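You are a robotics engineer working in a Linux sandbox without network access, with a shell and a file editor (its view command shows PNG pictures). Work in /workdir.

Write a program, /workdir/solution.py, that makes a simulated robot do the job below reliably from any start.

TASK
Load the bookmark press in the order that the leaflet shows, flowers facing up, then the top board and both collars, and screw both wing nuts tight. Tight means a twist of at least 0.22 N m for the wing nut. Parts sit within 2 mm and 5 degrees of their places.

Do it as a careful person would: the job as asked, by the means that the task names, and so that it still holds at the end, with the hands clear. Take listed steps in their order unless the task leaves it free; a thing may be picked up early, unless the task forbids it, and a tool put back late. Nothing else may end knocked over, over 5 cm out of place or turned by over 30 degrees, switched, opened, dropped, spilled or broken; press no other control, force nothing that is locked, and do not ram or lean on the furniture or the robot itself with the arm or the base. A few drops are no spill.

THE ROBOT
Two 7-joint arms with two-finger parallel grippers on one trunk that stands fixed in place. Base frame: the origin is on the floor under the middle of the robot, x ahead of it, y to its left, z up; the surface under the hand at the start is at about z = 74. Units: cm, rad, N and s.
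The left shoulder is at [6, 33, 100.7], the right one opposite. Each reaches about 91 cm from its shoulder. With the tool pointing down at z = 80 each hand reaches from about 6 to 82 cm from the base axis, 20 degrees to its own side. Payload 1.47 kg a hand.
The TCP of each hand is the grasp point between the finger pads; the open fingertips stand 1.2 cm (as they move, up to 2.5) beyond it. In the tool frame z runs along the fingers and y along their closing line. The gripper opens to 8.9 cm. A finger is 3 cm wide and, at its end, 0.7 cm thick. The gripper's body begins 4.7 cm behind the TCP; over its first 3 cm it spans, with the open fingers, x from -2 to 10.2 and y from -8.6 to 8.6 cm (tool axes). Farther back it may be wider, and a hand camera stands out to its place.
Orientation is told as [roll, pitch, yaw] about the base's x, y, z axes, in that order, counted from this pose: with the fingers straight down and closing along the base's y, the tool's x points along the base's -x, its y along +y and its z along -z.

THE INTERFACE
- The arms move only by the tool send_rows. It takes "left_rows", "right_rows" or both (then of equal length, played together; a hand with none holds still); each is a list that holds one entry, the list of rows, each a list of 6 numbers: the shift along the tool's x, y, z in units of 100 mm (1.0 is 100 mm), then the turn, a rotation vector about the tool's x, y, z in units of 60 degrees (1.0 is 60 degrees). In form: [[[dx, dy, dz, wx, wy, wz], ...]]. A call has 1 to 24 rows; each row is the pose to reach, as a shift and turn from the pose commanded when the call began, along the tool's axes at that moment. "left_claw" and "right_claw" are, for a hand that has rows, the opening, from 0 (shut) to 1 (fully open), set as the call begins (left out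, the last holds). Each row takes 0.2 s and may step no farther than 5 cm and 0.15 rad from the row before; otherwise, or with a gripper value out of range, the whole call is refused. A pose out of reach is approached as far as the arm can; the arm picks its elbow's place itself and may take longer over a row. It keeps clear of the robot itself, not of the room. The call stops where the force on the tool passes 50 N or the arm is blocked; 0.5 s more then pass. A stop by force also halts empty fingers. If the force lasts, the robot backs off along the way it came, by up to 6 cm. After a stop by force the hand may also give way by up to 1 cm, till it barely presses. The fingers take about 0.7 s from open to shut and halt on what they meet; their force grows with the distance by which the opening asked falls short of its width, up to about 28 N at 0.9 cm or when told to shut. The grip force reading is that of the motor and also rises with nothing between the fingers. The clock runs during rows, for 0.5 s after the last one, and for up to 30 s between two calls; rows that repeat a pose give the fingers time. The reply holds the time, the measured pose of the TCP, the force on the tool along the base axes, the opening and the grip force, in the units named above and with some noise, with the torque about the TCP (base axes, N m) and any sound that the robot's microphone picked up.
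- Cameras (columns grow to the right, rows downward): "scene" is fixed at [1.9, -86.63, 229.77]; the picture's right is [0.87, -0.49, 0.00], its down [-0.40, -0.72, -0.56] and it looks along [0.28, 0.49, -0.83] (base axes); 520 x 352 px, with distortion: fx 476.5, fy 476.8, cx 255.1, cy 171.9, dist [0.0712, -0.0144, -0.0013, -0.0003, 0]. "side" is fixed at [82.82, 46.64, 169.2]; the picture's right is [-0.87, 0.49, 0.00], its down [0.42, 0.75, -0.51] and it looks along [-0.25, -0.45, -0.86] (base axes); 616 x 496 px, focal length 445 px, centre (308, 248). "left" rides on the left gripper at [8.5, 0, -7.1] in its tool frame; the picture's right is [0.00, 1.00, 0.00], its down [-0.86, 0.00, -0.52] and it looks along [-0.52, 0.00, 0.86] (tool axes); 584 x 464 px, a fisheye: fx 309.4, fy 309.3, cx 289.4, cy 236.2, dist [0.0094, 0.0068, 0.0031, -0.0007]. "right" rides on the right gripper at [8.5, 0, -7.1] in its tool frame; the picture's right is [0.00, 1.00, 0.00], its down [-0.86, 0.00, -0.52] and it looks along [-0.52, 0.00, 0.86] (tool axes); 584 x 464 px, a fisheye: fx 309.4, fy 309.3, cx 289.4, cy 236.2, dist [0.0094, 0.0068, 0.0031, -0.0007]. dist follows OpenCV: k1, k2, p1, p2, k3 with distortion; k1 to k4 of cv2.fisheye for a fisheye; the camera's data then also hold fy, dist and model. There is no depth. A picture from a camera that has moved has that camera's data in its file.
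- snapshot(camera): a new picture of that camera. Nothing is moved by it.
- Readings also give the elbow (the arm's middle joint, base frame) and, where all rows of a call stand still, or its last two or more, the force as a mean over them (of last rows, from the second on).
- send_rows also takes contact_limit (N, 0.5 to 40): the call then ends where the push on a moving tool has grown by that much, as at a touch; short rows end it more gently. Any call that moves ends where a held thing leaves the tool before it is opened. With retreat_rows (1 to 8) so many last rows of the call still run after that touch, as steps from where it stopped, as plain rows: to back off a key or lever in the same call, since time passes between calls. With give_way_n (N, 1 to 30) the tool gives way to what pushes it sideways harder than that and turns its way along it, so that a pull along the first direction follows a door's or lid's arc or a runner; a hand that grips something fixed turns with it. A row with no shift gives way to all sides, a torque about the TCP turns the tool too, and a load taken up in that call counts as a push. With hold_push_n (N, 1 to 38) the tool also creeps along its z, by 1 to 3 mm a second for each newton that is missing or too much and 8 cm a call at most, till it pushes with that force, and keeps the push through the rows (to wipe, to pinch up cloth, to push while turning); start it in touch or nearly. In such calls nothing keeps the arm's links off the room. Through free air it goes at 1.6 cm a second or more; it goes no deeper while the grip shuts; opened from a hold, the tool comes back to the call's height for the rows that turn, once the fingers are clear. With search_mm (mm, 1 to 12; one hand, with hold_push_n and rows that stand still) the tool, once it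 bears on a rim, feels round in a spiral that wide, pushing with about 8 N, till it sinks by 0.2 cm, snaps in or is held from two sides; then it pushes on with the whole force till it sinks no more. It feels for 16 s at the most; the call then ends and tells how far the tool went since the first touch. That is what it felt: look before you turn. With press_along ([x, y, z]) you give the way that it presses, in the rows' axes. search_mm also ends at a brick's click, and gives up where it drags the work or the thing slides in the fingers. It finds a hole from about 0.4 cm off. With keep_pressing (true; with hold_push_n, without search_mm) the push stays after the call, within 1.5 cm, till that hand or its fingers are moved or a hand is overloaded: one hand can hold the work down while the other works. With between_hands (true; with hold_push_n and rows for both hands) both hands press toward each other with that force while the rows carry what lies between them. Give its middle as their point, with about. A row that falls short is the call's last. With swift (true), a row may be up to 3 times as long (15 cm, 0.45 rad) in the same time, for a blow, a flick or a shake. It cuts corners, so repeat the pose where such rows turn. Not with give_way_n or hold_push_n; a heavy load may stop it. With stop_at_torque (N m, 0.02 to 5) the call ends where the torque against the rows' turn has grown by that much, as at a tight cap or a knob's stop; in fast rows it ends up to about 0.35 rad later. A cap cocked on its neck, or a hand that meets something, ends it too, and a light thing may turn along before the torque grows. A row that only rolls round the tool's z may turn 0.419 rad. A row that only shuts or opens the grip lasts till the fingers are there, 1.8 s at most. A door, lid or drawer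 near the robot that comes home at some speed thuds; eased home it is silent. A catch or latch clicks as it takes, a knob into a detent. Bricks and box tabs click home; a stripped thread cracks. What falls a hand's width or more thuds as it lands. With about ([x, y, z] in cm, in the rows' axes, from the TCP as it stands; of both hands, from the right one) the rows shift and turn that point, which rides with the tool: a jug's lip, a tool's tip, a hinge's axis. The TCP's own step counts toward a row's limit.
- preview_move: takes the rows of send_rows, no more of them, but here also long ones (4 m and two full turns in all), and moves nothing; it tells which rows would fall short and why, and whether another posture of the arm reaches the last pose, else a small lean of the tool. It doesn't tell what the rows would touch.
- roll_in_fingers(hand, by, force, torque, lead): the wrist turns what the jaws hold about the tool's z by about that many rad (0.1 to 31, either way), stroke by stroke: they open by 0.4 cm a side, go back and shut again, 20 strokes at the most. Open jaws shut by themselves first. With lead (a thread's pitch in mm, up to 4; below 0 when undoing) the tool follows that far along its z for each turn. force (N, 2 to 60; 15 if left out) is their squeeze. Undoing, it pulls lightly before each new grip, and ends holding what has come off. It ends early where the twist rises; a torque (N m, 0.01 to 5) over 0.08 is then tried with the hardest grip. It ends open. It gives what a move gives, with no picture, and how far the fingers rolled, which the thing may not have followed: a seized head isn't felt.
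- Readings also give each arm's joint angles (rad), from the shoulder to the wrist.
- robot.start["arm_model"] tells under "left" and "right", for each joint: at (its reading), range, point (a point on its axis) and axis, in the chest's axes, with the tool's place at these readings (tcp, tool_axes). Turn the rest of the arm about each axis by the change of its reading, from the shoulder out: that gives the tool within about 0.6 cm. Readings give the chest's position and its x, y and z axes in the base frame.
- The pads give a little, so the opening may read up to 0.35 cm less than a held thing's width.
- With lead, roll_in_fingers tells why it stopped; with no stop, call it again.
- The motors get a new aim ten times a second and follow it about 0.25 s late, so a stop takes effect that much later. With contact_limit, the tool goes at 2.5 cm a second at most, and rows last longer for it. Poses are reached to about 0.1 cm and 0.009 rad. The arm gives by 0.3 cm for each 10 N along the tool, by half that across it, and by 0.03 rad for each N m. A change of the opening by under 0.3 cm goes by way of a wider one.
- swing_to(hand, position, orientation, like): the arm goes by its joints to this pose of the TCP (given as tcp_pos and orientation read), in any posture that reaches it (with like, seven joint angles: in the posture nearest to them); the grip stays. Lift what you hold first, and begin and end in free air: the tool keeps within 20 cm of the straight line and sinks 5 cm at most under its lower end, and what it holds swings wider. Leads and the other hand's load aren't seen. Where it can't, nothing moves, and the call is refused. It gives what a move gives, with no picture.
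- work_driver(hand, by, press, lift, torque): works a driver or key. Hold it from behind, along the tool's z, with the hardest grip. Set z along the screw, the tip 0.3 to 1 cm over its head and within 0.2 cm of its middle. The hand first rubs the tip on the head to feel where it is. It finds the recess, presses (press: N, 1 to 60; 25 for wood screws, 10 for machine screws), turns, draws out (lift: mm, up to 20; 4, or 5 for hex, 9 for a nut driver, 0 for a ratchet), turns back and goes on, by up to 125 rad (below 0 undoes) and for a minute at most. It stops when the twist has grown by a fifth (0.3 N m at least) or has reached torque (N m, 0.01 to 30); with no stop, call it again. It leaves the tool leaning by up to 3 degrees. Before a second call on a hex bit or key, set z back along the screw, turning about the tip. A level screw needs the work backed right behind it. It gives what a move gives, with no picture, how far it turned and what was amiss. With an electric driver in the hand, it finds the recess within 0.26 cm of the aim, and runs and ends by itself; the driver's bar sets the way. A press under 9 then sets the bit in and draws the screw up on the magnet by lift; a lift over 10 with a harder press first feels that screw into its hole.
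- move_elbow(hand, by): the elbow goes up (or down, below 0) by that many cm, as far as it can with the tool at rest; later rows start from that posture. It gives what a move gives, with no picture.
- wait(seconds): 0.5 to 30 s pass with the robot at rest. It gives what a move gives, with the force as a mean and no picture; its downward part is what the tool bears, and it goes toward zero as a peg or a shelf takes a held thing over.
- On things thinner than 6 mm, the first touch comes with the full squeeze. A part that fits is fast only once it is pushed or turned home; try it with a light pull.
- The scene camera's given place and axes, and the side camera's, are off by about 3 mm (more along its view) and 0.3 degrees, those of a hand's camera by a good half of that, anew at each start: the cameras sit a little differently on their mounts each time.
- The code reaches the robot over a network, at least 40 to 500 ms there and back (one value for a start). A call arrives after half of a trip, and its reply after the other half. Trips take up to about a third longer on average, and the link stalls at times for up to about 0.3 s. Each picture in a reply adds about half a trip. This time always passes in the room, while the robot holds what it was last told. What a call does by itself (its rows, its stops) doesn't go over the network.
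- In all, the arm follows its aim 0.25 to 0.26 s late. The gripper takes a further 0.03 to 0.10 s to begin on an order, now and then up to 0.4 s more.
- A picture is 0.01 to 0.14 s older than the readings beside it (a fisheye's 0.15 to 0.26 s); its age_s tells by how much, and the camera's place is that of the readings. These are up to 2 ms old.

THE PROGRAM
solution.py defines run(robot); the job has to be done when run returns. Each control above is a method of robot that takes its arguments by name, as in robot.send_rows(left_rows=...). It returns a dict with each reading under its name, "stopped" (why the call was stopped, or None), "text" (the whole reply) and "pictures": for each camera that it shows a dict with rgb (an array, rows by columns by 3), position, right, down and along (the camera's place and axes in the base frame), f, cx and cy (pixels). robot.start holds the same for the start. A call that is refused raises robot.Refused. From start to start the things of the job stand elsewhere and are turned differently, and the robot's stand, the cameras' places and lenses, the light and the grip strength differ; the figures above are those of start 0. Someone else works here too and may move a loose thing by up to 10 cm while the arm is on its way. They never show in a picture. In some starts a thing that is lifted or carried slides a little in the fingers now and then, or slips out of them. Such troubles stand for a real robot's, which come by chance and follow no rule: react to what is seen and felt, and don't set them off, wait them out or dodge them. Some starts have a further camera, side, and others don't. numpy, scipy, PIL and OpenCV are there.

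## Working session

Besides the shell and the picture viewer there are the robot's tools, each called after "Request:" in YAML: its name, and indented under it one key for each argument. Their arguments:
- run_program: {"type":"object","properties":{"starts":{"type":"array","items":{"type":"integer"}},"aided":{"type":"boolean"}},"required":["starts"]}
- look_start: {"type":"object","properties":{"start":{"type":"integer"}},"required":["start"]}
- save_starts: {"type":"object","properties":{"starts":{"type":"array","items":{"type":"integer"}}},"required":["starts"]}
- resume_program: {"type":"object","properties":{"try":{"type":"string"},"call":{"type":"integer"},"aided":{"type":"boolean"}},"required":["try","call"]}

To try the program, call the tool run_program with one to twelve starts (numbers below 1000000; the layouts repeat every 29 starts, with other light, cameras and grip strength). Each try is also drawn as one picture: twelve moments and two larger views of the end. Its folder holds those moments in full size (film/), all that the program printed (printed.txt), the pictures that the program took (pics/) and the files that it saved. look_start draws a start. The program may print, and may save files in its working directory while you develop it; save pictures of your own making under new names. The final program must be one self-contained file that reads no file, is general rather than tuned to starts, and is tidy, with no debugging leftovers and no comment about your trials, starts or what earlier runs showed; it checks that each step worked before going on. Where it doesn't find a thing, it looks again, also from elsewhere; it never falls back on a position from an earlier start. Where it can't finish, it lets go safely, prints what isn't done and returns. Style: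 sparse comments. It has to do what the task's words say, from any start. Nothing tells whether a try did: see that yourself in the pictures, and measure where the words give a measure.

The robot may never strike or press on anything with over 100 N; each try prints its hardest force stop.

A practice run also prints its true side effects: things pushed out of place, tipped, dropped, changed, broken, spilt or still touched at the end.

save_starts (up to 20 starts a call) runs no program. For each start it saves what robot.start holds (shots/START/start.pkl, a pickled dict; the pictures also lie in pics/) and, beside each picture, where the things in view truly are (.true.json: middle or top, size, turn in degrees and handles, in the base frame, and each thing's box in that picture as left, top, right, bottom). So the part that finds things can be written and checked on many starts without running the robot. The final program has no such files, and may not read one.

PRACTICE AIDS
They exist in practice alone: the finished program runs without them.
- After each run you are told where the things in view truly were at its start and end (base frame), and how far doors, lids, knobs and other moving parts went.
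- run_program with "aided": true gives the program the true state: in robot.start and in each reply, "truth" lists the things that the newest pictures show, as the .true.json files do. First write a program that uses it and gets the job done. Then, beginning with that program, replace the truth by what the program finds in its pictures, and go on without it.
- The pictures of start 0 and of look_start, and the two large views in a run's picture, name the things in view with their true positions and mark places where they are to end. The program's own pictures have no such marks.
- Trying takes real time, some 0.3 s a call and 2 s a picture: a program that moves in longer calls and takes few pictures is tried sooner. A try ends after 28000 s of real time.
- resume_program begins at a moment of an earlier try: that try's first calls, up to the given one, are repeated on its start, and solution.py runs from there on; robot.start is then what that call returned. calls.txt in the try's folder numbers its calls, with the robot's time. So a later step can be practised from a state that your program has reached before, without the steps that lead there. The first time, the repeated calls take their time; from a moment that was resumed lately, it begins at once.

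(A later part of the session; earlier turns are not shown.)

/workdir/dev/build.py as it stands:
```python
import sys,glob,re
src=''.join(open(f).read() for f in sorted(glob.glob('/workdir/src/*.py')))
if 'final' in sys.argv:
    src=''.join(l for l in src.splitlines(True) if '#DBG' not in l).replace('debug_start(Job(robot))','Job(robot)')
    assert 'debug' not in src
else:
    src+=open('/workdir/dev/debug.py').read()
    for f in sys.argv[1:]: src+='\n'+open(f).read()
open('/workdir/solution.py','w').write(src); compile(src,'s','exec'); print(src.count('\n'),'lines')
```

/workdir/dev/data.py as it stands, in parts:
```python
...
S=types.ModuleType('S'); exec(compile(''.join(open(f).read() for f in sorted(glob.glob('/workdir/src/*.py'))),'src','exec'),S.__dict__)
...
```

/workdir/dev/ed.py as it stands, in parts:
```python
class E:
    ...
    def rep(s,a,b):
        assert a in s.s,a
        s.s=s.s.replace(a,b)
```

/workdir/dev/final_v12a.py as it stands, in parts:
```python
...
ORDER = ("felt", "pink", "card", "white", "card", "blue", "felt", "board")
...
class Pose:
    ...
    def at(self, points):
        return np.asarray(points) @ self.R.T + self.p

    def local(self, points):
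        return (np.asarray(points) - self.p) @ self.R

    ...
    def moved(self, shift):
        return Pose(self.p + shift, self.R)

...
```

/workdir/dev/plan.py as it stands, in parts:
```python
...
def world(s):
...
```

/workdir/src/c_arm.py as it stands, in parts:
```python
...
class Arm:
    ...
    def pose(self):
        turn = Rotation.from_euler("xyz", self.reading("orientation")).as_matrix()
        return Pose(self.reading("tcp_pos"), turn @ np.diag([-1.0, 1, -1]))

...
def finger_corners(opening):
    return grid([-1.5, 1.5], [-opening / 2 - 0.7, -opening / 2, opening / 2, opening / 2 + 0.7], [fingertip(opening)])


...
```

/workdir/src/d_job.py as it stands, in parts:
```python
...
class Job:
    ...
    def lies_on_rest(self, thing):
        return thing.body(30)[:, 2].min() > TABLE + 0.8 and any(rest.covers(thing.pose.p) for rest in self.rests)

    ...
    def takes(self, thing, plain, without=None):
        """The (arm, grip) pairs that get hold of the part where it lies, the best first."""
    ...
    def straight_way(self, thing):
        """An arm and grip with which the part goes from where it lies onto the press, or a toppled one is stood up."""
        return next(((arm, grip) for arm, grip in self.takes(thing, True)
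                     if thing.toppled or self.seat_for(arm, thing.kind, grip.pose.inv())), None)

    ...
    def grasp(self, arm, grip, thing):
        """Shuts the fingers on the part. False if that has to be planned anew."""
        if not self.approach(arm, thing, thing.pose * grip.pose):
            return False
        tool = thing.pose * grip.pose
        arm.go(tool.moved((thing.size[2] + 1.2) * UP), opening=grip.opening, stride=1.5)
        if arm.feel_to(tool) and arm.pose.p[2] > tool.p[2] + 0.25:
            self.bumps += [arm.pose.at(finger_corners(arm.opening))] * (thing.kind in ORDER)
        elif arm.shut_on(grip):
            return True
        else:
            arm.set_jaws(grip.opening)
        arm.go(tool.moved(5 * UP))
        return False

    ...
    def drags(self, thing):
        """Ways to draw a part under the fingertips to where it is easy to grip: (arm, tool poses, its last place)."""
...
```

```bash
cd /workdir && python - <<'E'
import sys; sys.path.insert(0,'/workdir/dev')
from ed import E
with E('src/d_job.py') as e:
    e.rep('''            self.bumps += [arm.pose.at(finger_corners(arm.opening))] * (thing.kind in ORDER)
''','''            if thing.kind in ORDER:
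                self.bumps.append(arm.pose.at(finger_corners(arm.opening)))
''')
E
python dev/build.py dev/x_stack.py; cat > dev/t.py <<'E'
import sys,time; sys.path.insert(0,'/workdir/dev')
from plan import *
S.debug=print
for s in (531,537,513):
  job=world(s%29)
  f=min([t for t in job.loose if t.kind=='felt'],key=lambda t:t.pose.p[1]); c=min([t for t in job.loose if t.kind=='card'],key=lambda t:t.pose.p[1]); f0=f.pose
  for d in (5.3,5.8,6.5):
    f.pose=c.pose.moved((f0.p-c.pose.p)*d/8.2); t0=time.time(); w=job.straight_way(f) or next(job.takes(f,False),None)
    print(s,d,job.lies_on_rest(f),w and w[1].cost); r=next(job.drags(f),None); print('   ',r and c.pose.local(r[2].p),time.time()-t0)
E
python dev/t.py
```

```text
2098 lines
531 5.3 True None
drag felt [ 70.14 -23.66  75.2 ] 0.0 0.0 3.0 0.0 0.0 0 0.0 right [ 73.14 -23.66  75.2 ] -1.413716694115407
    [0.46 8.27 0.  ] 14.43809175491333
531 5.8 True 7.91
drag felt [ 70.63 -23.58  75.2 ] 0.0 0.0 3.0 0.0 0.0 0 0.0 right [ 73.63 -23.58  75.2 ] -1.413716694115407
    [0.46 8.77 0.  ] 12.018994569778442
531 6.5 True 2.76
drag felt [ 71.32 -23.47  75.2 ] 0.0 0.0 3.0 0.0 0.0 0.35 0.0 right [ 74.32 -23.47  75.2 ] -1.413716694115407
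    [0.46 9.47 0.  ] 1.0751821994781494
537 5.3 True None
drag felt [ 65.7  -34.13  75.2 ] 0.0 0.0 3.0 0.0 0.0 0 0.0 right [ 68.7  -34.13  75.2 ] -1.5882496193148399
    [-0.02  8.3   0.  ] 13.00763201713562
537 5.8 True 6.41
drag felt [ 66.2  -34.14  75.2 ] 0.0 0.0 3.0 0.0 0.0 0 0.0 right [ 69.2  -34.14  75.2 ] -1.5882496193148399
    [-0.01  8.8   0.  ] 9.00109076499939
537 6.5 True 2.76
drag felt [ 66.9  -34.16  75.2 ] 0.0 0.0 3.0 0.0 0.0 0.35 0.0 right [ 69.9  -34.16  75.2 ] -1.5882496193148399
    [-0.01  9.5   0.  ] 0.9167611598968506
513 5.3 True None
drag felt [ 60.37 -37.    75.2 ] 0.0 0.0 3.0 0.0 0.0 0 0.0 right [ 63.37 -37.    75.2 ] -1.7802358370342162
    [-0.62  8.22  0.  ] 16.172249794006348
513 5.8 True 6.41
drag felt [ 60.86 -37.1   75.2 ] 0.0 0.0 3.0 0.0 0.0 0 0.0 right [ 63.86 -37.1   75.2 ] -1.7802358370342162
    [-0.62  8.72  0.  ] 10.398253440856934
513 6.5 True 2.76
drag felt [ 61.54 -37.25  75.2 ] 0.0 0.0 3.0 0.0 0.0 0.35 0.0 right [ 64.54 -37.25  75.2 ] -1.7802358370342162
    [-0.62  9.42  0.  ] 1.1030755043029785
```

```bash
cd /workdir && cat dev/x_stack.py && wc -l src/*.py solution.py && ls runs | tail -8
```

```text
_RNG = {}
def _start_no():
    import re
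    m = re.search(r'start(\d+)', os.getcwd())
    return int(m.group(1)) if m else 1
_fetch = Job.fetch
def fetch(self, kind):
    key = len(self.layers); n = _start_no()
    plan = [{0: 'n', 1: 'n', 2: 'n'}, {0: 's', 2: 's', 3: 's'}, {5: 's', 6: 's', 7: 's'}][n % 3]
    if key > (2, 3, 7)[n % 3]: raise Trouble('test ends')
    arm = _fetch(self, kind)
    rng = _RNG.setdefault('rng', np.random.default_rng(n))
    if key in _RNG or key not in plan: return arm
    _RNG[key] = 1
    now = arm.pose * arm.held.pose
    for _ in range(30):
        if plan[key] == 'n':
            other = min((t for t in self.loose if not t.small), key=lambda t: norm(t.pose.p - now.p))
            where = now.moved(rng.uniform(.25, .55) * (other.pose.p - now.p) * [1, 1, 0] + 1.5 * UP) * level(rng.uniform(-2, 2), 0, 0, rng.uniform(-.05, .05))
        else:
            side = rng.choice([-1, 1])
            where = self.seat_for(arm, kind, arm.held.pose).raised_to(TIP_Z + 0.5) * level(rng.uniform(-2.5, 2.5), side * rng.uniform(0.6, 1.4), 0, rng.uniform(-.02, .02)) * Pose([0, 0, 0], rot(-side * rng.uniform(0.1, .5), 0, 0))
        tool = where * arm.held.pose.inv()
        if arm.reaches(tool.p, tool.R): break
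    else: return arm
    self.arrive(arm, tool)
    debug('INJECT', plan[key], kind, where.p, 'local', self.base.pose.local(where.p), 'BASE', self.base.pose.p, self.base.pose.yaw)
    arm.let_go(8.8); arm.rise(2)
    raise Lost(arm.pose.p)
Job.fetch = fetch
   165 src/a_head.py
   595 src/b_see.py
   285 src/c_arm.py
   971 src/d_job.py
  2098 solution.py
  4114 total
041_start537
041_start540
042_start513
042_start528
042_start531
042_start534
042_start537
042_start540
```

```bash
cd /workdir && cat src/d_job.py
```

```text
# ---------------------------------------------------------------- the job


class Job:
    def __init__(self, robot):
        self.robot = robot
        self.arms = [Arm(robot, side) for side in ("left", "right")]
        self.active = self.arms[0]
        self.loose, self.rests, self.leaflet, self.base = [], [], None, None
        self.layers, self.nudged, self.bumps = [], [], []
        self.on_stud = {-1: [], 1: []}
        self.steps = list(ORDER + ("collar", "collar", "nut", "nut"))

    # ---- the table and what is on it

    @property
    def load(self):
        return sum(SIZE[kind][2] for kind in self.layers)

    @property
    def top(self):
        return TABLE + SIZE["base"][2] + self.load

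    def lid(self):
        """The uppermost flat part of the press."""
        kind = (["base"] + self.layers)[-1]
        return Thing(kind, self.base.pose.raised_to(self.top - SIZE[kind][2]))

    def tip(self, end):
        return self.base.pose.at([end * STUD_X, 0, STUD_TOP])

    def cloud(self, without=None, press=True, small=True):
        """Points on everything that a hand could run into."""
        parts = [t.body() for t in self.loose if t is not without and (small or not t.small)] + [np.zeros((0, 3))]
        parts += [*map(bars, self.rests), *self.bumps[1:]]  # a single bump may have been chance
        if self.leaflet:
            face = grid(np.linspace(0, 1, 30), np.linspace(-21, 21, 43))
            parts.append(self.leaflet.at(np.c_[13.4 * face[:, 0], face[:, 1], 26.5 * face[:, 0]]))
            parts.append(self.leaflet.at(grid(np.linspace(0, 19.3, 30), [-21, 21], [0.4])))
        if self.base and press:
            if without is not self.base:
                face = self.lid().body()[::2] * [1, 1, 0]
                parts += [self.base.body()] + [face + z * UP for z in np.linspace(TABLE, self.top - 0.15, 7)]
            for end, fitted in self.on_stud.items():
                radius, top = ((0.3, STUD_TOP), (1.0, STUD_TOP), (1.9, STUD_TOP + 2.1))[len(fitted)]
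                parts += [self.base.pose.at(arc(end * STUD_X, z, radius, 12)[0]) for z in np.arange(top, 2, -0.7)]
        return np.concatenate(parts)

    def on_press(self, plate):
        return norm(self.base.pose.local(plate.pose.p)[:2]) < 1.0 and plate.pose.p[2] < self.top + 0.5

    def crowds_press(self, thing):
        return self.base.covers(thing.body(), 2.0).any()

    def crowds_others(self, thing):
        """Whether the part lies on or close beside another one."""
        others = [t for t in self.loose if t.kind != thing.kind or t.pose.p[2] < thing.pose.p[2] - 0.15]
        return any(thing.covers(t.body(), 1.5).any() for t in others)

    def lies_on_plate(self, thing):
        plates = [t for t in self.loose if not t.small and t.pose.tilt < 0.1 and t.pose.p[2] < thing.pose.p[2] - 0.15]
        return any(thing.covers(plate.body()).any() for plate in plates)

    def lies_on_rest(self, thing):
        return thing.body(30)[:, 2].min() > TABLE + 0.8 and any(rest.covers(thing.pose.p) for rest in self.rests)

    def spot_loose(self, view):
        """The collars and nuts that stand on the table or on the top board, and not on a stud."""
        found = [part for part in spot_small(view) if self.in_plain_sight(view, part.pose.p)]
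        for part in spot_small(view, self.top) if "board" in self.layers else ():
            if self.lid().covers(part.pose.p) and all(norm((part.pose.p - self.tip(end))[:2]) > (1, 1.5, 3)[len(fitted)]
                                                      for end, fitted in self.on_stud.items()):
                found.append(part)
        return found

    def spot_nuts(self, *views):
        """As spot_loose, but from several pictures, which also show the nuts that have toppled."""
        spots = [([view for view in views if self.in_plain_sight(view, p)], p) for p in steel_spots(views)]
        nuts = [nut for nut in itertools.starmap(match_nut, spots)
                if nut.score > 0.65 and all(norm((bars(rest) - nut.pose.p)[:, :2]).min() > 0.5 for rest in self.rests)]
        others = distinct([part for view in views for part in self.spot_loose(view)])
        return nuts + [part for part in others if all(norm(part.pose.p - nut.pose.p) > 2.6 for nut in nuts)]

    def merge(self, sightings):
        """One part for each place at which some were seen, of the kind that most sightings give."""
        things = []
        for best in distinct(sightings):
            group = [s for s in sightings if same_place(s, best)]
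            kind = max({s.kind for s in group}, key=lambda k: sum(s.score for s in group if s.kind == k))
            thing = max((s for s in group if s.kind == kind), key=lambda s: s.score)
            things.append(Thing(kind, thing.pose, sum(s.score for s in group if s.kind == kind)))
        return things

    def notice(self, found):
        """Takes sightings into the list of loose parts."""
        for thing in found:
            twins = [t for t in self.loose
                     if same_place(t, thing) and (t.kind == thing.kind or t.small or coincide(t, thing))]
            mistaken = any(t.kind != thing.kind and t.score > thing.score for t in twins)
            if not mistaken and (thing.small or not self.on_press(thing)):
                self.loose = [t for t in self.loose if t not in twins] + [thing]

    def forget(self, thing):
        self.loose, self.bumps = [t for t in self.loose if t is not thing], []

    def parts(self, kind):
        return sorted((t for t in self.loose if t.kind.endswith(kind)), key=lambda t: -t.score)

    def behind_press(self, view, p):
        rises = np.linspace(1, self.top - TABLE + 2.5 * ("board" in self.layers), 6)[:, None]
        return self.base.covers(p + rises * (view.camera.p - p) / (view.camera.p[2] - TABLE), 0.2).any()

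    def in_plain_sight(self, view, p):
        """Whether that place is on the bare table, and not behind the press."""
        if self.leaflet and (abs(self.leaflet.local(p)[:2] - [20, 0]) < [20, 21.5]).all():
            return False
        return not (self.behind_press(view, p) or any(t.covers(p, 0.5) for t in self.loose if not t.small))

    def lookouts(self, arm):
        return [pointing_down([x, y * arm.sign, 104], 0, lean)
                for x, y, lean in ((47, 36, 0.1), (66, 36, 0.45), (64, 9, 0.45), (47, 9, 0.1))]

    def survey(self):
        """Finds everything, and calibrates both hand cameras on the plates."""
        views, close, plates, bases = [], [], [], []
        for arm in self.arms:
            arm.swing_home()
        for arm in self.arms:
            for pose in self.lookouts(arm):
                self.travel(arm, pose)
                views.append(arm.look())
                plates += spot_plates(views[-1])
                bases += spot_press(views[-1])
            middle = min([t.pose.p for t in plates] or [pose.p], key=lambda p: norm(p[:2] - [52, 28 * arm.sign]))
            for twist, z in ((-2.1, 92), (0, 88), (2.1, 92)):
                self.travel(arm, pointing_down([*middle[:2], z], arm.bearing(middle) + twist))
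                close.append(arm.look())
                plates += spot_plates(close[-1])
        plates = self.merge(plates)
        bases = [b for b in self.merge(bases) if not any(same_place(b, t) for t in plates)]
        self.base = max(bases, key=lambda t: t.score, default=None)
        views, wide = views + close, views
        on_rails = [Thing(t.kind, level(*t.pose.p[:2], TABLE + RAIL_TOP, t.pose.yaw)) for t in plates
                    if t.kind != "board" and abs(t.pose.p[2] - TABLE - RAIL_TOP) < 0.7 and t.pose.tilt < 0.1]
        calibrate(views, on_rails + [self.base] * bool(self.base))
        self.loose = plates = [lay_flat(views, refine(views, t, LOOSE)) for t in plates]
        self.rests, self.leaflet = spot_rests(wide, plates), spot_leaflet(wide)
        if not self.base:
            self.find_base()
        self.loose += self.merge([part for view in wide for part in self.spot_loose(view)])
        debug_world(self)  #DBG

    def views_round(self, about):
        """Pictures of a place from three sides."""
        arm = min(self.arms, key=lambda a: norm(about - a.shoulder))
        for turn, height in ((0, 22), (1.2, 26), (-1.2, 26)):
            for lean in np.arange(0, 0.9, 0.15):
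                head = arm.bearing(about) + (0 if lean else turn)
                place = np.r_[about[:2], TABLE + height] - 28 * lean * heading(head + turn / 3)
                pose = pointing_down(place, head, lean)
                if arm.reaches(pose.p, pose.R) and clearance(pose, hand_boxes(FULL_OPENING), self.cloud()) > 2:
                    self.travel(arm, pose)
                    yield arm.look()
                    break

    def sweep(self, about=None):
        """Pictures of the table: first from round about a place, then of all of it."""
        if about is not None:
            yield from self.views_round(about)
        for shift in ([0, 0, 0], [-6, 7, -7]):
            for arm in sorted(self.arms, key=lambda a: a is not self.active):
                for pose in self.lookouts(arm):
                    self.travel(arm, pose.moved(vec(*shift) * [1, arm.sign, 1]))
                    yield arm.look()

    def spot_base(self, view):
        top = (self.lid().kind, self.lid().pose.p[2]) if self.base else ()
        found = [t for t in spot_press(view, *top) if not any(same_place(t, other) for other in self.loose)]
        if found:
            self.adopt_base(found[0].pose)
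        return bool(found)

    def find_base(self):
        for view in self.sweep(self.base and self.base.pose.p):
            if self.spot_base(view):
                return
        raise Trouble("the press base is nowhere to be seen")

    def adopt_base(self, pose):
        if self.base and pose.R[:, 0] @ self.base.pose.R[:, 0] < 0:
            pose = pose * level(0, 0, 0, np.pi)
        self.base = Thing("base", level(*pose.p[:2], TABLE, pose.yaw))

    def stands_on_stack(self, plate):
        feet = np.sort(plate.body(30)[:, 2])[:4]
        return plate.pose.tilt > 0.9 and abs(feet - self.top).max() < 0.7 and self.base.covers(plate.pose.p)

    def find_fallen(self, kind, about):
        """Plates of that kind near the place, and then those that stand steeply against the press or its studs."""
        above = list(self.views_round(about))
        yield from spot_fallen(above, kind, about, guess_fallen(above, kind, about), 0.65)
        sides = [self.base.pose * level(0, 0, 0, yaw) for yaw in (0, np.pi)]
        for side in sorted(sides, key=lambda side: side.local(about)[1]) if self.base.covers(about, 6) else ():
            side = side * Pose([side.local(about)[0], 0, 0])
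            views = list(self.views_round(side.at([0, -18, 0])))
            for some in (views, above + views):
                yield from spot_fallen(some, kind, about, guess_steep(side * Pose([0, -2.9, 0]), 3.5), 0.88)
            guesses = guess_steep(side * Pose([0, -STUD_R, self.top - TABLE]), min(5, TIP_Z - self.top))
            yield from filter(self.stands_on_stack, spot_fallen(above + views, kind, about, guesses, 0.55))

    def search(self, kind, about=None):
        """Looks about until one more part of that kind is known."""
        count, small = len(self.parts(kind)), kind in ("collar", "nut")
        if about is not None and not small:
            new = (plate for plate in self.find_fallen(kind, about)
                   if not (self.on_press(plate) or any(coincide(plate, other) for other in self.loose)))
            self.loose += itertools.islice(new, 1)
        spot, at_once = {"nut": (self.spot_nuts, 3), "collar": (self.spot_loose, 1)}.get(kind, (spot_plates, 1))
        sweep = self.sweep(about if small else None)
        while len(self.parts(kind)) <= count and (views := list(itertools.islice(sweep, at_once))):
            self.notice(spot(*views))
        debug("searched", kind, [(t.kind, t.pose.p, round(float(t.pose.tilt), 2), round(float(t.score), 2)) for t in self.parts(kind)])  #DBG
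        if not self.parts(kind):
            raise Trouble(f"no {kind} is to be seen")

    # ---- getting about

    def route(self, arm, target):
        """The corners of a way up, across and down, no higher than it takes to pass over everything."""
        start, cloud = arm.aim, self.cloud()
        boxes = hand_boxes(arm.opening if arm.held else FULL_OPENING, arm.held)
        best = (-1, None)
        for back, z in itertools.product((0, 10), min(start.p[2], target.p[2]) + np.arange(0, 20, 1.5)):
            ends = [pose.raised_to(max(z, pose.p[2])) for pose in (start, target)]
            if back:
                ends[1:1] = [end.moved(-back * heading(arm.bearing(end.p))) for end in ends]
            way = [pose for a, b in zip(ends, ends[1:]) for pose in [a] + arm.steps(a, b, 1.5)]
            gap = min(clearance(pose, boxes, cloud) for pose in way)
            gap = min(gap, min(pose.at(finger_corners(arm.opening))[:, 2].min() for pose in way) - TABLE)
            best = max(best, (gap, ends), key=lambda b: b[0])
            if gap > 1.1:
                break
        corners = [start]
        for corner in best[1]:
            if min(norm(corner.p - other.p) + turn_between(corner, other) for other in (corners[-1], target)) > 0.01:
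                corners.append(corner)
        return corners[1:] + [target]

    def travel(self, arm, target):
        """Sends the other arm home and brings this one to the target, an empty hand open. False if it falls short."""
        if self.active is not arm:
            self.travel(self.active, self.active.home)
        self.active = arm
        for again in (False, True):
            if again:
                arm.rise(3)
            if again or arm.elbow_sag > 0.7:
                arm.raise_elbow()
            if not arm.go(*self.route(arm, target), opening=None if arm.held else FULL_OPENING):
                return True
        return False

    def arrive(self, arm, target):
        if not self.travel(arm, target):
            arm.dead_ends.append(target)
            raise Unreached

    # ---- choosing a grip

    def takes(self, thing, plain, without=None):
        """The (arm, grip) pairs that get hold of the part where it lies, the best first."""
        ways, places, turns = grips(thing.kind)
        p, R = thing.pose.at(places), thing.pose.R @ turns
        allowed, options = np.array([way.plain or not plain for way in ways]), []
        for arm in self.arms:
            usable = allowed & arm.reaches(p, R) & arm.reaches(p + 5 * UP, R)
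            effort = 0.12 * abs(arm.twist(p, R)) + 0.015 * norm(p - arm.shoulder) + 0.3 * (arm is not self.active)
            options += [(ways[i].cost + effort[i], arm, ways[i]) for i in np.flatnonzero(usable)]
        cloud = self.cloud(without or thing)
        if self.lies_on_plate(thing):  # the fingertips may skim the plate beneath
            cloud -= 0.3 * UP
        for _, arm, grip in sorted(options, key=lambda option: option[0]):
< truncated lines 283-661 >
...bare = not any(self.on_stud.values())
        if (threaded_share if bare else edge_share)(view, lid) < 0.58 or not looks_like(view, lid):
            debug_draw(view, lid, "lid")  #DBG
            return False
        before = self.base.pose  #DBG
        ends = [[-STUD_X, 0, 0], [STUD_X, 0, 0]]
        if norm(lid.pose.at(ends) - self.lid().pose.at(ends)).max() > 0.25:
            self.adopt_base(lid.pose)
        near = np.sign(self.base.pose.local(view.camera.p)[0])
        if norm((view.camera.p - self.tip(near))[:2]) < 4:
            self.sight_tip(view, near)
        if bare:
            studs = fit_studs(view, self.base.pose)
            debug("studs", before.local(studs.pose.at(ends)) - ends, support(view, studs))  #DBG
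            self.adopt_base(studs.pose)
        return True

    def overlook(self, arm, aside=0.0):
        """A picture along the press, with the camera over one of its studs or that far to the side."""
        options = []
        for back, side, turn in grid([0, 4, 8], [-aside, aside], [0, np.pi]):
            p = self.base.pose.at([0.3 * aside * np.cos(turn), side, STUD_TOP + 4.5 + 0.5 * aside])
            pose = pointing_down(p - back * heading(arm.bearing(p)), self.base.pose.yaw + turn)
            effort = 3 * back + norm(pose.p - arm.aim.p) + 20 * turn_between(pose, arm.aim)
            options.append((effort + 200 * (not arm.reaches(pose.p, pose.R)), pose))
        self.travel(arm, min(options, key=lambda option: option[0])[1])
        view = arm.look()
        if arm.held:
            view.hide(Thing(arm.held.kind, view.tool * arm.held.pose).body(9, 0.2))
        return view

    def locate_press(self, arm):
        """Looks at the press, past any part in the hand, and searches for it if it has been moved."""
        view = self.overlook(arm, 12.0 if arm.held and not arm.held.small else 0.0)
        if not (self.sight_press(view) or self.spot_base(view)):
            if arm.held:
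                self.restage(arm)
            self.find_base()
            self.sight_press(self.overlook(self.active))

    # ---- plates

    def stack(self, arm):
        """Slips the held plate over the studs and lets it go on the stack. False if it needs a new grip."""
        kind, located = arm.held.kind, False
        for attempt in range(8):
            seat = arm.held and self.seat_for(arm, kind, arm.held.pose)
            if not seat:
                break
            on_base, before = self.base.pose.inv() * seat, arm.held.pose
            self.arrive(arm, seat.raised_to(TIP_Z + 0.9) * before.inv())
            view = arm.look()
            if not self.in_hand(arm, view):
                break
            if norm(arm.held.pose.p - before.p) > 0.25 or turn_between(arm.held.pose, before) > 0.03:
                continue
            aligned = self.sight_tip(view, np.sign(self.base.pose.local(view.camera.p)[0])) or located
            if aligned and self.thread_on(arm, self.base.pose * on_base):
                arm.let_go(6.8)
                if not self.landed(arm, kind):
                    raise Lost(seat.p)
                return True
            if attempt % 2 or not aligned:
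                self.locate_press(arm)
                located = True
        return False

    def thread_on(self, arm, seat):
        """Lowers the plate down the studs. False, with the plate clear of them, if it catches."""
        before = arm.held.pose
        over, entered = (seat.raised_to(TIP_Z + gap) * before.inv() for gap in (0.5, -1.5))
        if norm((over.p - arm.aim.p)[:2]) + 9 * turn_between(over, arm.aim) > 0.3:
            arm.go(over.moved(0.3 * UP), stride=1)
        caught = arm.feel_to(over, entered, limit=2.5)
        self.in_hand(arm, arm.look())
        change = before.inv() * arm.held.pose
        if caught or norm(rotvec(change.R)) > 0.04 or abs(change.p[2]) > 0.5:
            debug("caught", (arm.pose * arm.held.pose).p[2] - TIP_Z, change.p, rotvec(change.R))  #DBG
            arm.go(over.moved(1.5 * UP), stride=1)
            return False
        lowest = min(arm.pose.at(finger_corners(arm.opening))[:, 2].min() - 0.1, (arm.pose * arm.held.pose).p[2])
        arm.feel_to(arm.aim.moved((seat.p[2] - lowest) * UP))
        return True

    def landed(self, arm, kind):
        """Whether such a plate is now seen on top of the stack."""
        self.layers.append(kind)
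        for aside in (0, 4):
            view = self.overlook(arm, aside)
            if self.sight_press(view) and plate_kind(view, self.lid().pose, SIZE[kind][2]):
                return True
        self.layers.pop()
        return False

    # ---- collars and nuts

    def on_tip(self, arm, end, twist, held):
        """The upright tool's pose when the part that it holds at `held` rests on the stud's tip."""
        R = pointing_down(self.tip(end), arm.bearing(self.tip(end)) + twist).R
        return Pose(self.tip(end) - R @ held, R)

    def look_at_stud(self, arm, end, turn):
        """A picture from over the stud. A turn of the hand changes the glare on it."""
        self.arrive(arm, self.on_tip(arm, end, turn, vec(8.5 if turn else 7.5, 0, 4.1)))
        return arm.look()

    def touch_stud(self, arm, end, twist, depth):
        """Lowers the held part onto the stud, by `depth` at most. Gives the tool's pose at the tip, or None."""
        for turn in either_way(1.2, 0.6):
            if not arm.held or not self.can_fit(arm, end):
                break
            view = self.look_at_stud(arm, end, turn)
            if not self.in_hand(arm, view):
                break
            if not self.sight_tip(view, end):
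                self.locate_press(arm)
                continue
            tool = self.on_tip(arm, end, twist, arm.held.pose.p)
            arm.go(tool.moved(1.3 * UP), tool.moved(0.5 * UP), stride=2)
            if not self.in_hand(arm, arm.look()):
                break
            tool = self.on_tip(arm, end, twist, arm.held.pose.p)
            arm.feel_to(tool.moved(0.3 * UP), tool.moved(-depth * UP), limit=3)
            debug("touch", arm.held.kind, arm.pose.p - tool.p)  #DBG
            if arm.pose.p[2] > tool.p[2] - 0.12:
                arm.wriggle()
                debug("wriggled", arm.pose.p - tool.p)  #DBG
            return tool
        return None

    def can_fit(self, arm, end):
        tool = self.on_tip(arm, end, 0.0, vec(0, 0, 4))
        return arm.reaches(tool.p, tool.R, 0.3)

    def free_stud(self, arm):
        """The stud that the held part is to go on."""
        seat = self.seat_for(arm, arm.held.kind, arm.held.pose)
        return seat and int(np.sign(self.base.pose.local(seat.p)[0]))

    def stud_is_at(self, end, p):
        """The press slides with a part that is on its stud."""
        self.base.pose = self.base.pose.moved((p - self.tip(end)) * [1, 1, 0])

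    def fit_collar(self, arm):
        end, depth = self.free_stud(arm), TIP_Z - self.top
        for _ in range(4):
            tool = end and self.touch_stud(arm, end, 0.0, depth + 0.1)
            if not tool:
                break
            if 0.3 < tool.p[2] - arm.pose.p[2] < depth - 0.2:
                arm.feel_to(arm.aim.raised_to(tool.p[2] - depth - 0.1), limit=3)
            if tool.p[2] - arm.pose.p[2] > depth - 0.6:
                self.stud_is_at(end, arm.pose.at(arm.held.pose.p))
                arm.let_go(4)
                if not self.collar_landed(arm, end):
                    raise Lost(self.tip(end))
                return True
            arm.go(tool.moved(1.3 * UP), stride=1)
        return False

    def collar_landed(self, arm, end):
        """Whether a collar is now seen round the stud."""
        arm.go(arm.aim.raised_to(TIP_Z + 4.1))
        from_aside = arm.look()
        for turn in either_way(1.2):
            from_above = self.look_at_stud(arm, end, turn)
            if self.sight_tip(from_above, end):
                seat = self.base.pose * Pose([end * STUD_X, 0, self.top - TABLE])
                shows_collar(from_aside, seat)  #DBG
                if shows_collar(from_above, seat) or shows_collar(from_aside, seat):
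                    self.on_stud[end].append("collar")
                    return True
            self.locate_press(arm)
        return False

    def fit_nut(self, arm):
        """Starts the held nut on a stud, where it has caught when half a turn draws it down, and screws it tight."""
        end = self.free_stud(arm)
        for _ in range(4):
            tool = end and self.touch_stud(arm, end, np.pi / 2, 0.5)
            if not tool:
                break
            arm.roll(np.pi, 0.14, hold_push_n=3, stop_at_torque=0.15)
            debug("nut sunk", arm.pose.p - tool.p)  #DBG
            if 0.13 < tool.p[2] - arm.pose.p[2] < 0.6:
                nut = Thing("nut", (arm.pose * arm.held.pose).raised_to(TIP_Z - LEAD_IN - PITCH / 2))
                arm.held = None
                self.on_stud[end].append("nut")
                self.screw_down(arm, end, nut)
                self.tighten(arm, end, nut)
                return True
            arm.roll(-np.pi, 0.14)
            arm.go(tool.moved(1.3 * UP), stride=1)
        return False

    def take_wings(self, arm, end, nut):
        """Lets go of the nut, turns back if the wrist needs room, and shuts the fingers on the wings."""
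        for again in (False, True, True):
            arm.ease_off()
            arm.roll(-np.pi * (arm.twist(arm.aim.p, arm.aim.R) < -0.7), 0.41, pause=3, opening=7.0)
            view = arm.look()
            seen = nut_near(view, nut.pose * level(0, 0, 0, again * wing_yaw(view, nut)))
            debug("nutfit", seen.pose.p, seen.pose.p - nut.pose.p, "dyaw", wrap(seen.pose.yaw - nut.pose.yaw, np.pi), support(view, seen))  #DBG
            if support(view, seen).get(0, 0) > 0.6:
                # A hand that turns off the nut's middle walks the press along; the trim makes up for that.
                arm.trim = np.clip(arm.trim - 0.2 * (seen.pose.p - nut.pose.p) @ arm.aim.R, -0.2, 0.2)
                debug("trim", arm.trim)  #DBG
                nut.pose = seen.pose
            self.stud_is_at(end, nut.pose.p)
            head = arm.aim.yaw + wrap(nut.pose.yaw - arm.aim.yaw, np.pi)
            arm.go(pointing_down(nut.pose.p + (HUB_TOP + fingertip(0.3) + 0.3) * UP, head) * Pose(arm.trim))
            arm.set_jaws(0)
            if 0.05 < arm.opening < 0.6:
                return
        self.on_stud[end].pop()
        arm.set_jaws(7.0)
        raise Lost(nut.pose.p)

    def turn_nut(self, arm, nut, angle, step, **options):
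        """Turns the nut, and counts how far down the thread it has gone."""
        before = arm.pose.yaw
        arm.roll(angle, step, **options)
        turned = wrap(before - arm.pose.yaw - angle / 2) + angle / 2
        nut.pose = level(*nut.pose.p[:2], nut.pose.p[2] - PITCH * turned / (2 * np.pi), arm.pose.yaw)

    def screw_down(self, arm, end, nut):
        """Runs the nut down to its collar by half turns, with a light hand."""
        for _ in range(20):
            self.take_wings(arm, end, nut)
            gap = nut.pose.p[2] - self.top - SIZE["collar"][2]
            if gap < 0.02:
                return
            room = min(np.pi, arm.twist(arm.aim.p, arm.aim.R) + 2.4, 2 * np.pi * gap / PITCH)
            self.turn_nut(arm, nut, room, 0.14, hold_push_n=1.5, stop_at_torque=0.08)
            debug("STROKE z", nut.pose.p[2], "by hand", arm.pose.p[2] - fingertip(arm.opening) - HUB_TOP, arm.reply["stopped"])  #DBG
        raise Trouble("a wing nut binds on its stud")

    def tighten(self, arm, end, nut):
        """Turns the nut on in small steps. A push down and toward its middle keeps the press from turning along."""
        inward, twists = -4 * end * self.base.pose.R[:, 0], [0.0]
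        while len(twists) < 50 and np.mean(twists[-2:]) < TIGHT and sum(t > 0.2 for t in twists) < 10:
            if arm.twist(arm.aim.p, arm.aim.R) < (-2.3 if twists[-1] > 0.1 else -1.2):
                self.take_wings(arm, end, nut)
            for push in (6, 12, 18, 25, 25) if arm.push < 25 else ():
                arm.bear_down(push, inward * push / 25)
            self.turn_nut(arm, nut, 0.12 if twists[-1] > 0.1 or len(twists) < 3 else 0.3, 0.05, hold_push_n=25)
            moving = arm.reading("wrist_torque")[2]  #DBG
            arm.bear_down(25, inward)
            twists.append(arm.reading("wrist_torque")[2])
            debug("TIGHT", len(twists), twists[-1], moving, "F", self.base.pose.R.T @ arm.reading("ft_force") * [end, 1, 1], "z", nut.pose.p[2], "by hand", arm.pose.p[2] - fingertip(arm.opening) - HUB_TOP, "op", arm.opening)  #DBG
        arm.ease_off()
        arm.set_jaws(7.0)
        arm.rise(4)
        if np.mean(twists[-3:]) < 0.28:
            raise Trouble("a wing nut would not tighten")
        debug("base before", self.base.pose.p, np.degrees(self.base.pose.yaw))  #DBG
        self.locate_press(arm)
        debug("base after", self.base.pose.p, np.degrees(self.base.pose.yaw))  #DBG

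    # ---- all of it

    def fell_into_place(self, kind, where):
        ends = [end for end in (-1, 1) if norm((where - self.tip(end))[:2]) < 1 and not self.on_stud[end]]
        if kind == "collar":
            return any(self.collar_landed(self.active, end) for end in ends)
        return kind != "nut" and norm((where - self.base.pose.p)[:2]) < 1 and self.landed(self.active, kind)

    def install(self, kind):
        fit = {"collar": self.fit_collar, "nut": self.fit_nut}.get(kind, self.stack)
        for _ in range(20):
            try:
                if self.active.held:
                    self.restage(self.active)
                self.draw_press_near()
                if fit(self.fetch(kind)):
                    debug("DONE", kind)  #DBG
                    return
            except Unreached:
                debug("UNREACHED", kind)  #DBG
                continue
            except Lost as lost:
                debug("LOST", kind, lost.args[0])  #DBG
                if self.fell_into_place(kind, lost.args[0]):
                    return
                self.search(kind, lost.args[0])
        raise Trouble(f"the {kind} would not go on")

    def withdraw(self):
        """Puts down what is still held and takes the hand away."""
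        arm = next((arm for arm in self.arms if arm.held), self.active)
        with contextlib.suppress(Trouble, Lost, Unreached):
            if arm.held:
                self.restage(arm)
        with contextlib.suppress(Lost):
            if arm.held:
                arm.feel_to(arm.aim.raised_to(TABLE))
        arm.let_go(max(arm.opening + 1.5, 5.0))
        arm.rise(4)
        self.travel(arm, arm.home)


def run(robot):
    job = debug_start(Job(robot))
    try:
        job.survey()
        while job.steps:
            job.install(job.steps[0])
            job.steps.pop(0)
    except (Trouble, Lost, Unreached, robot.Refused) as trouble:
        print(f"Not done: {', '.join(job.steps)} ({trouble})")
    job.withdraw()
```

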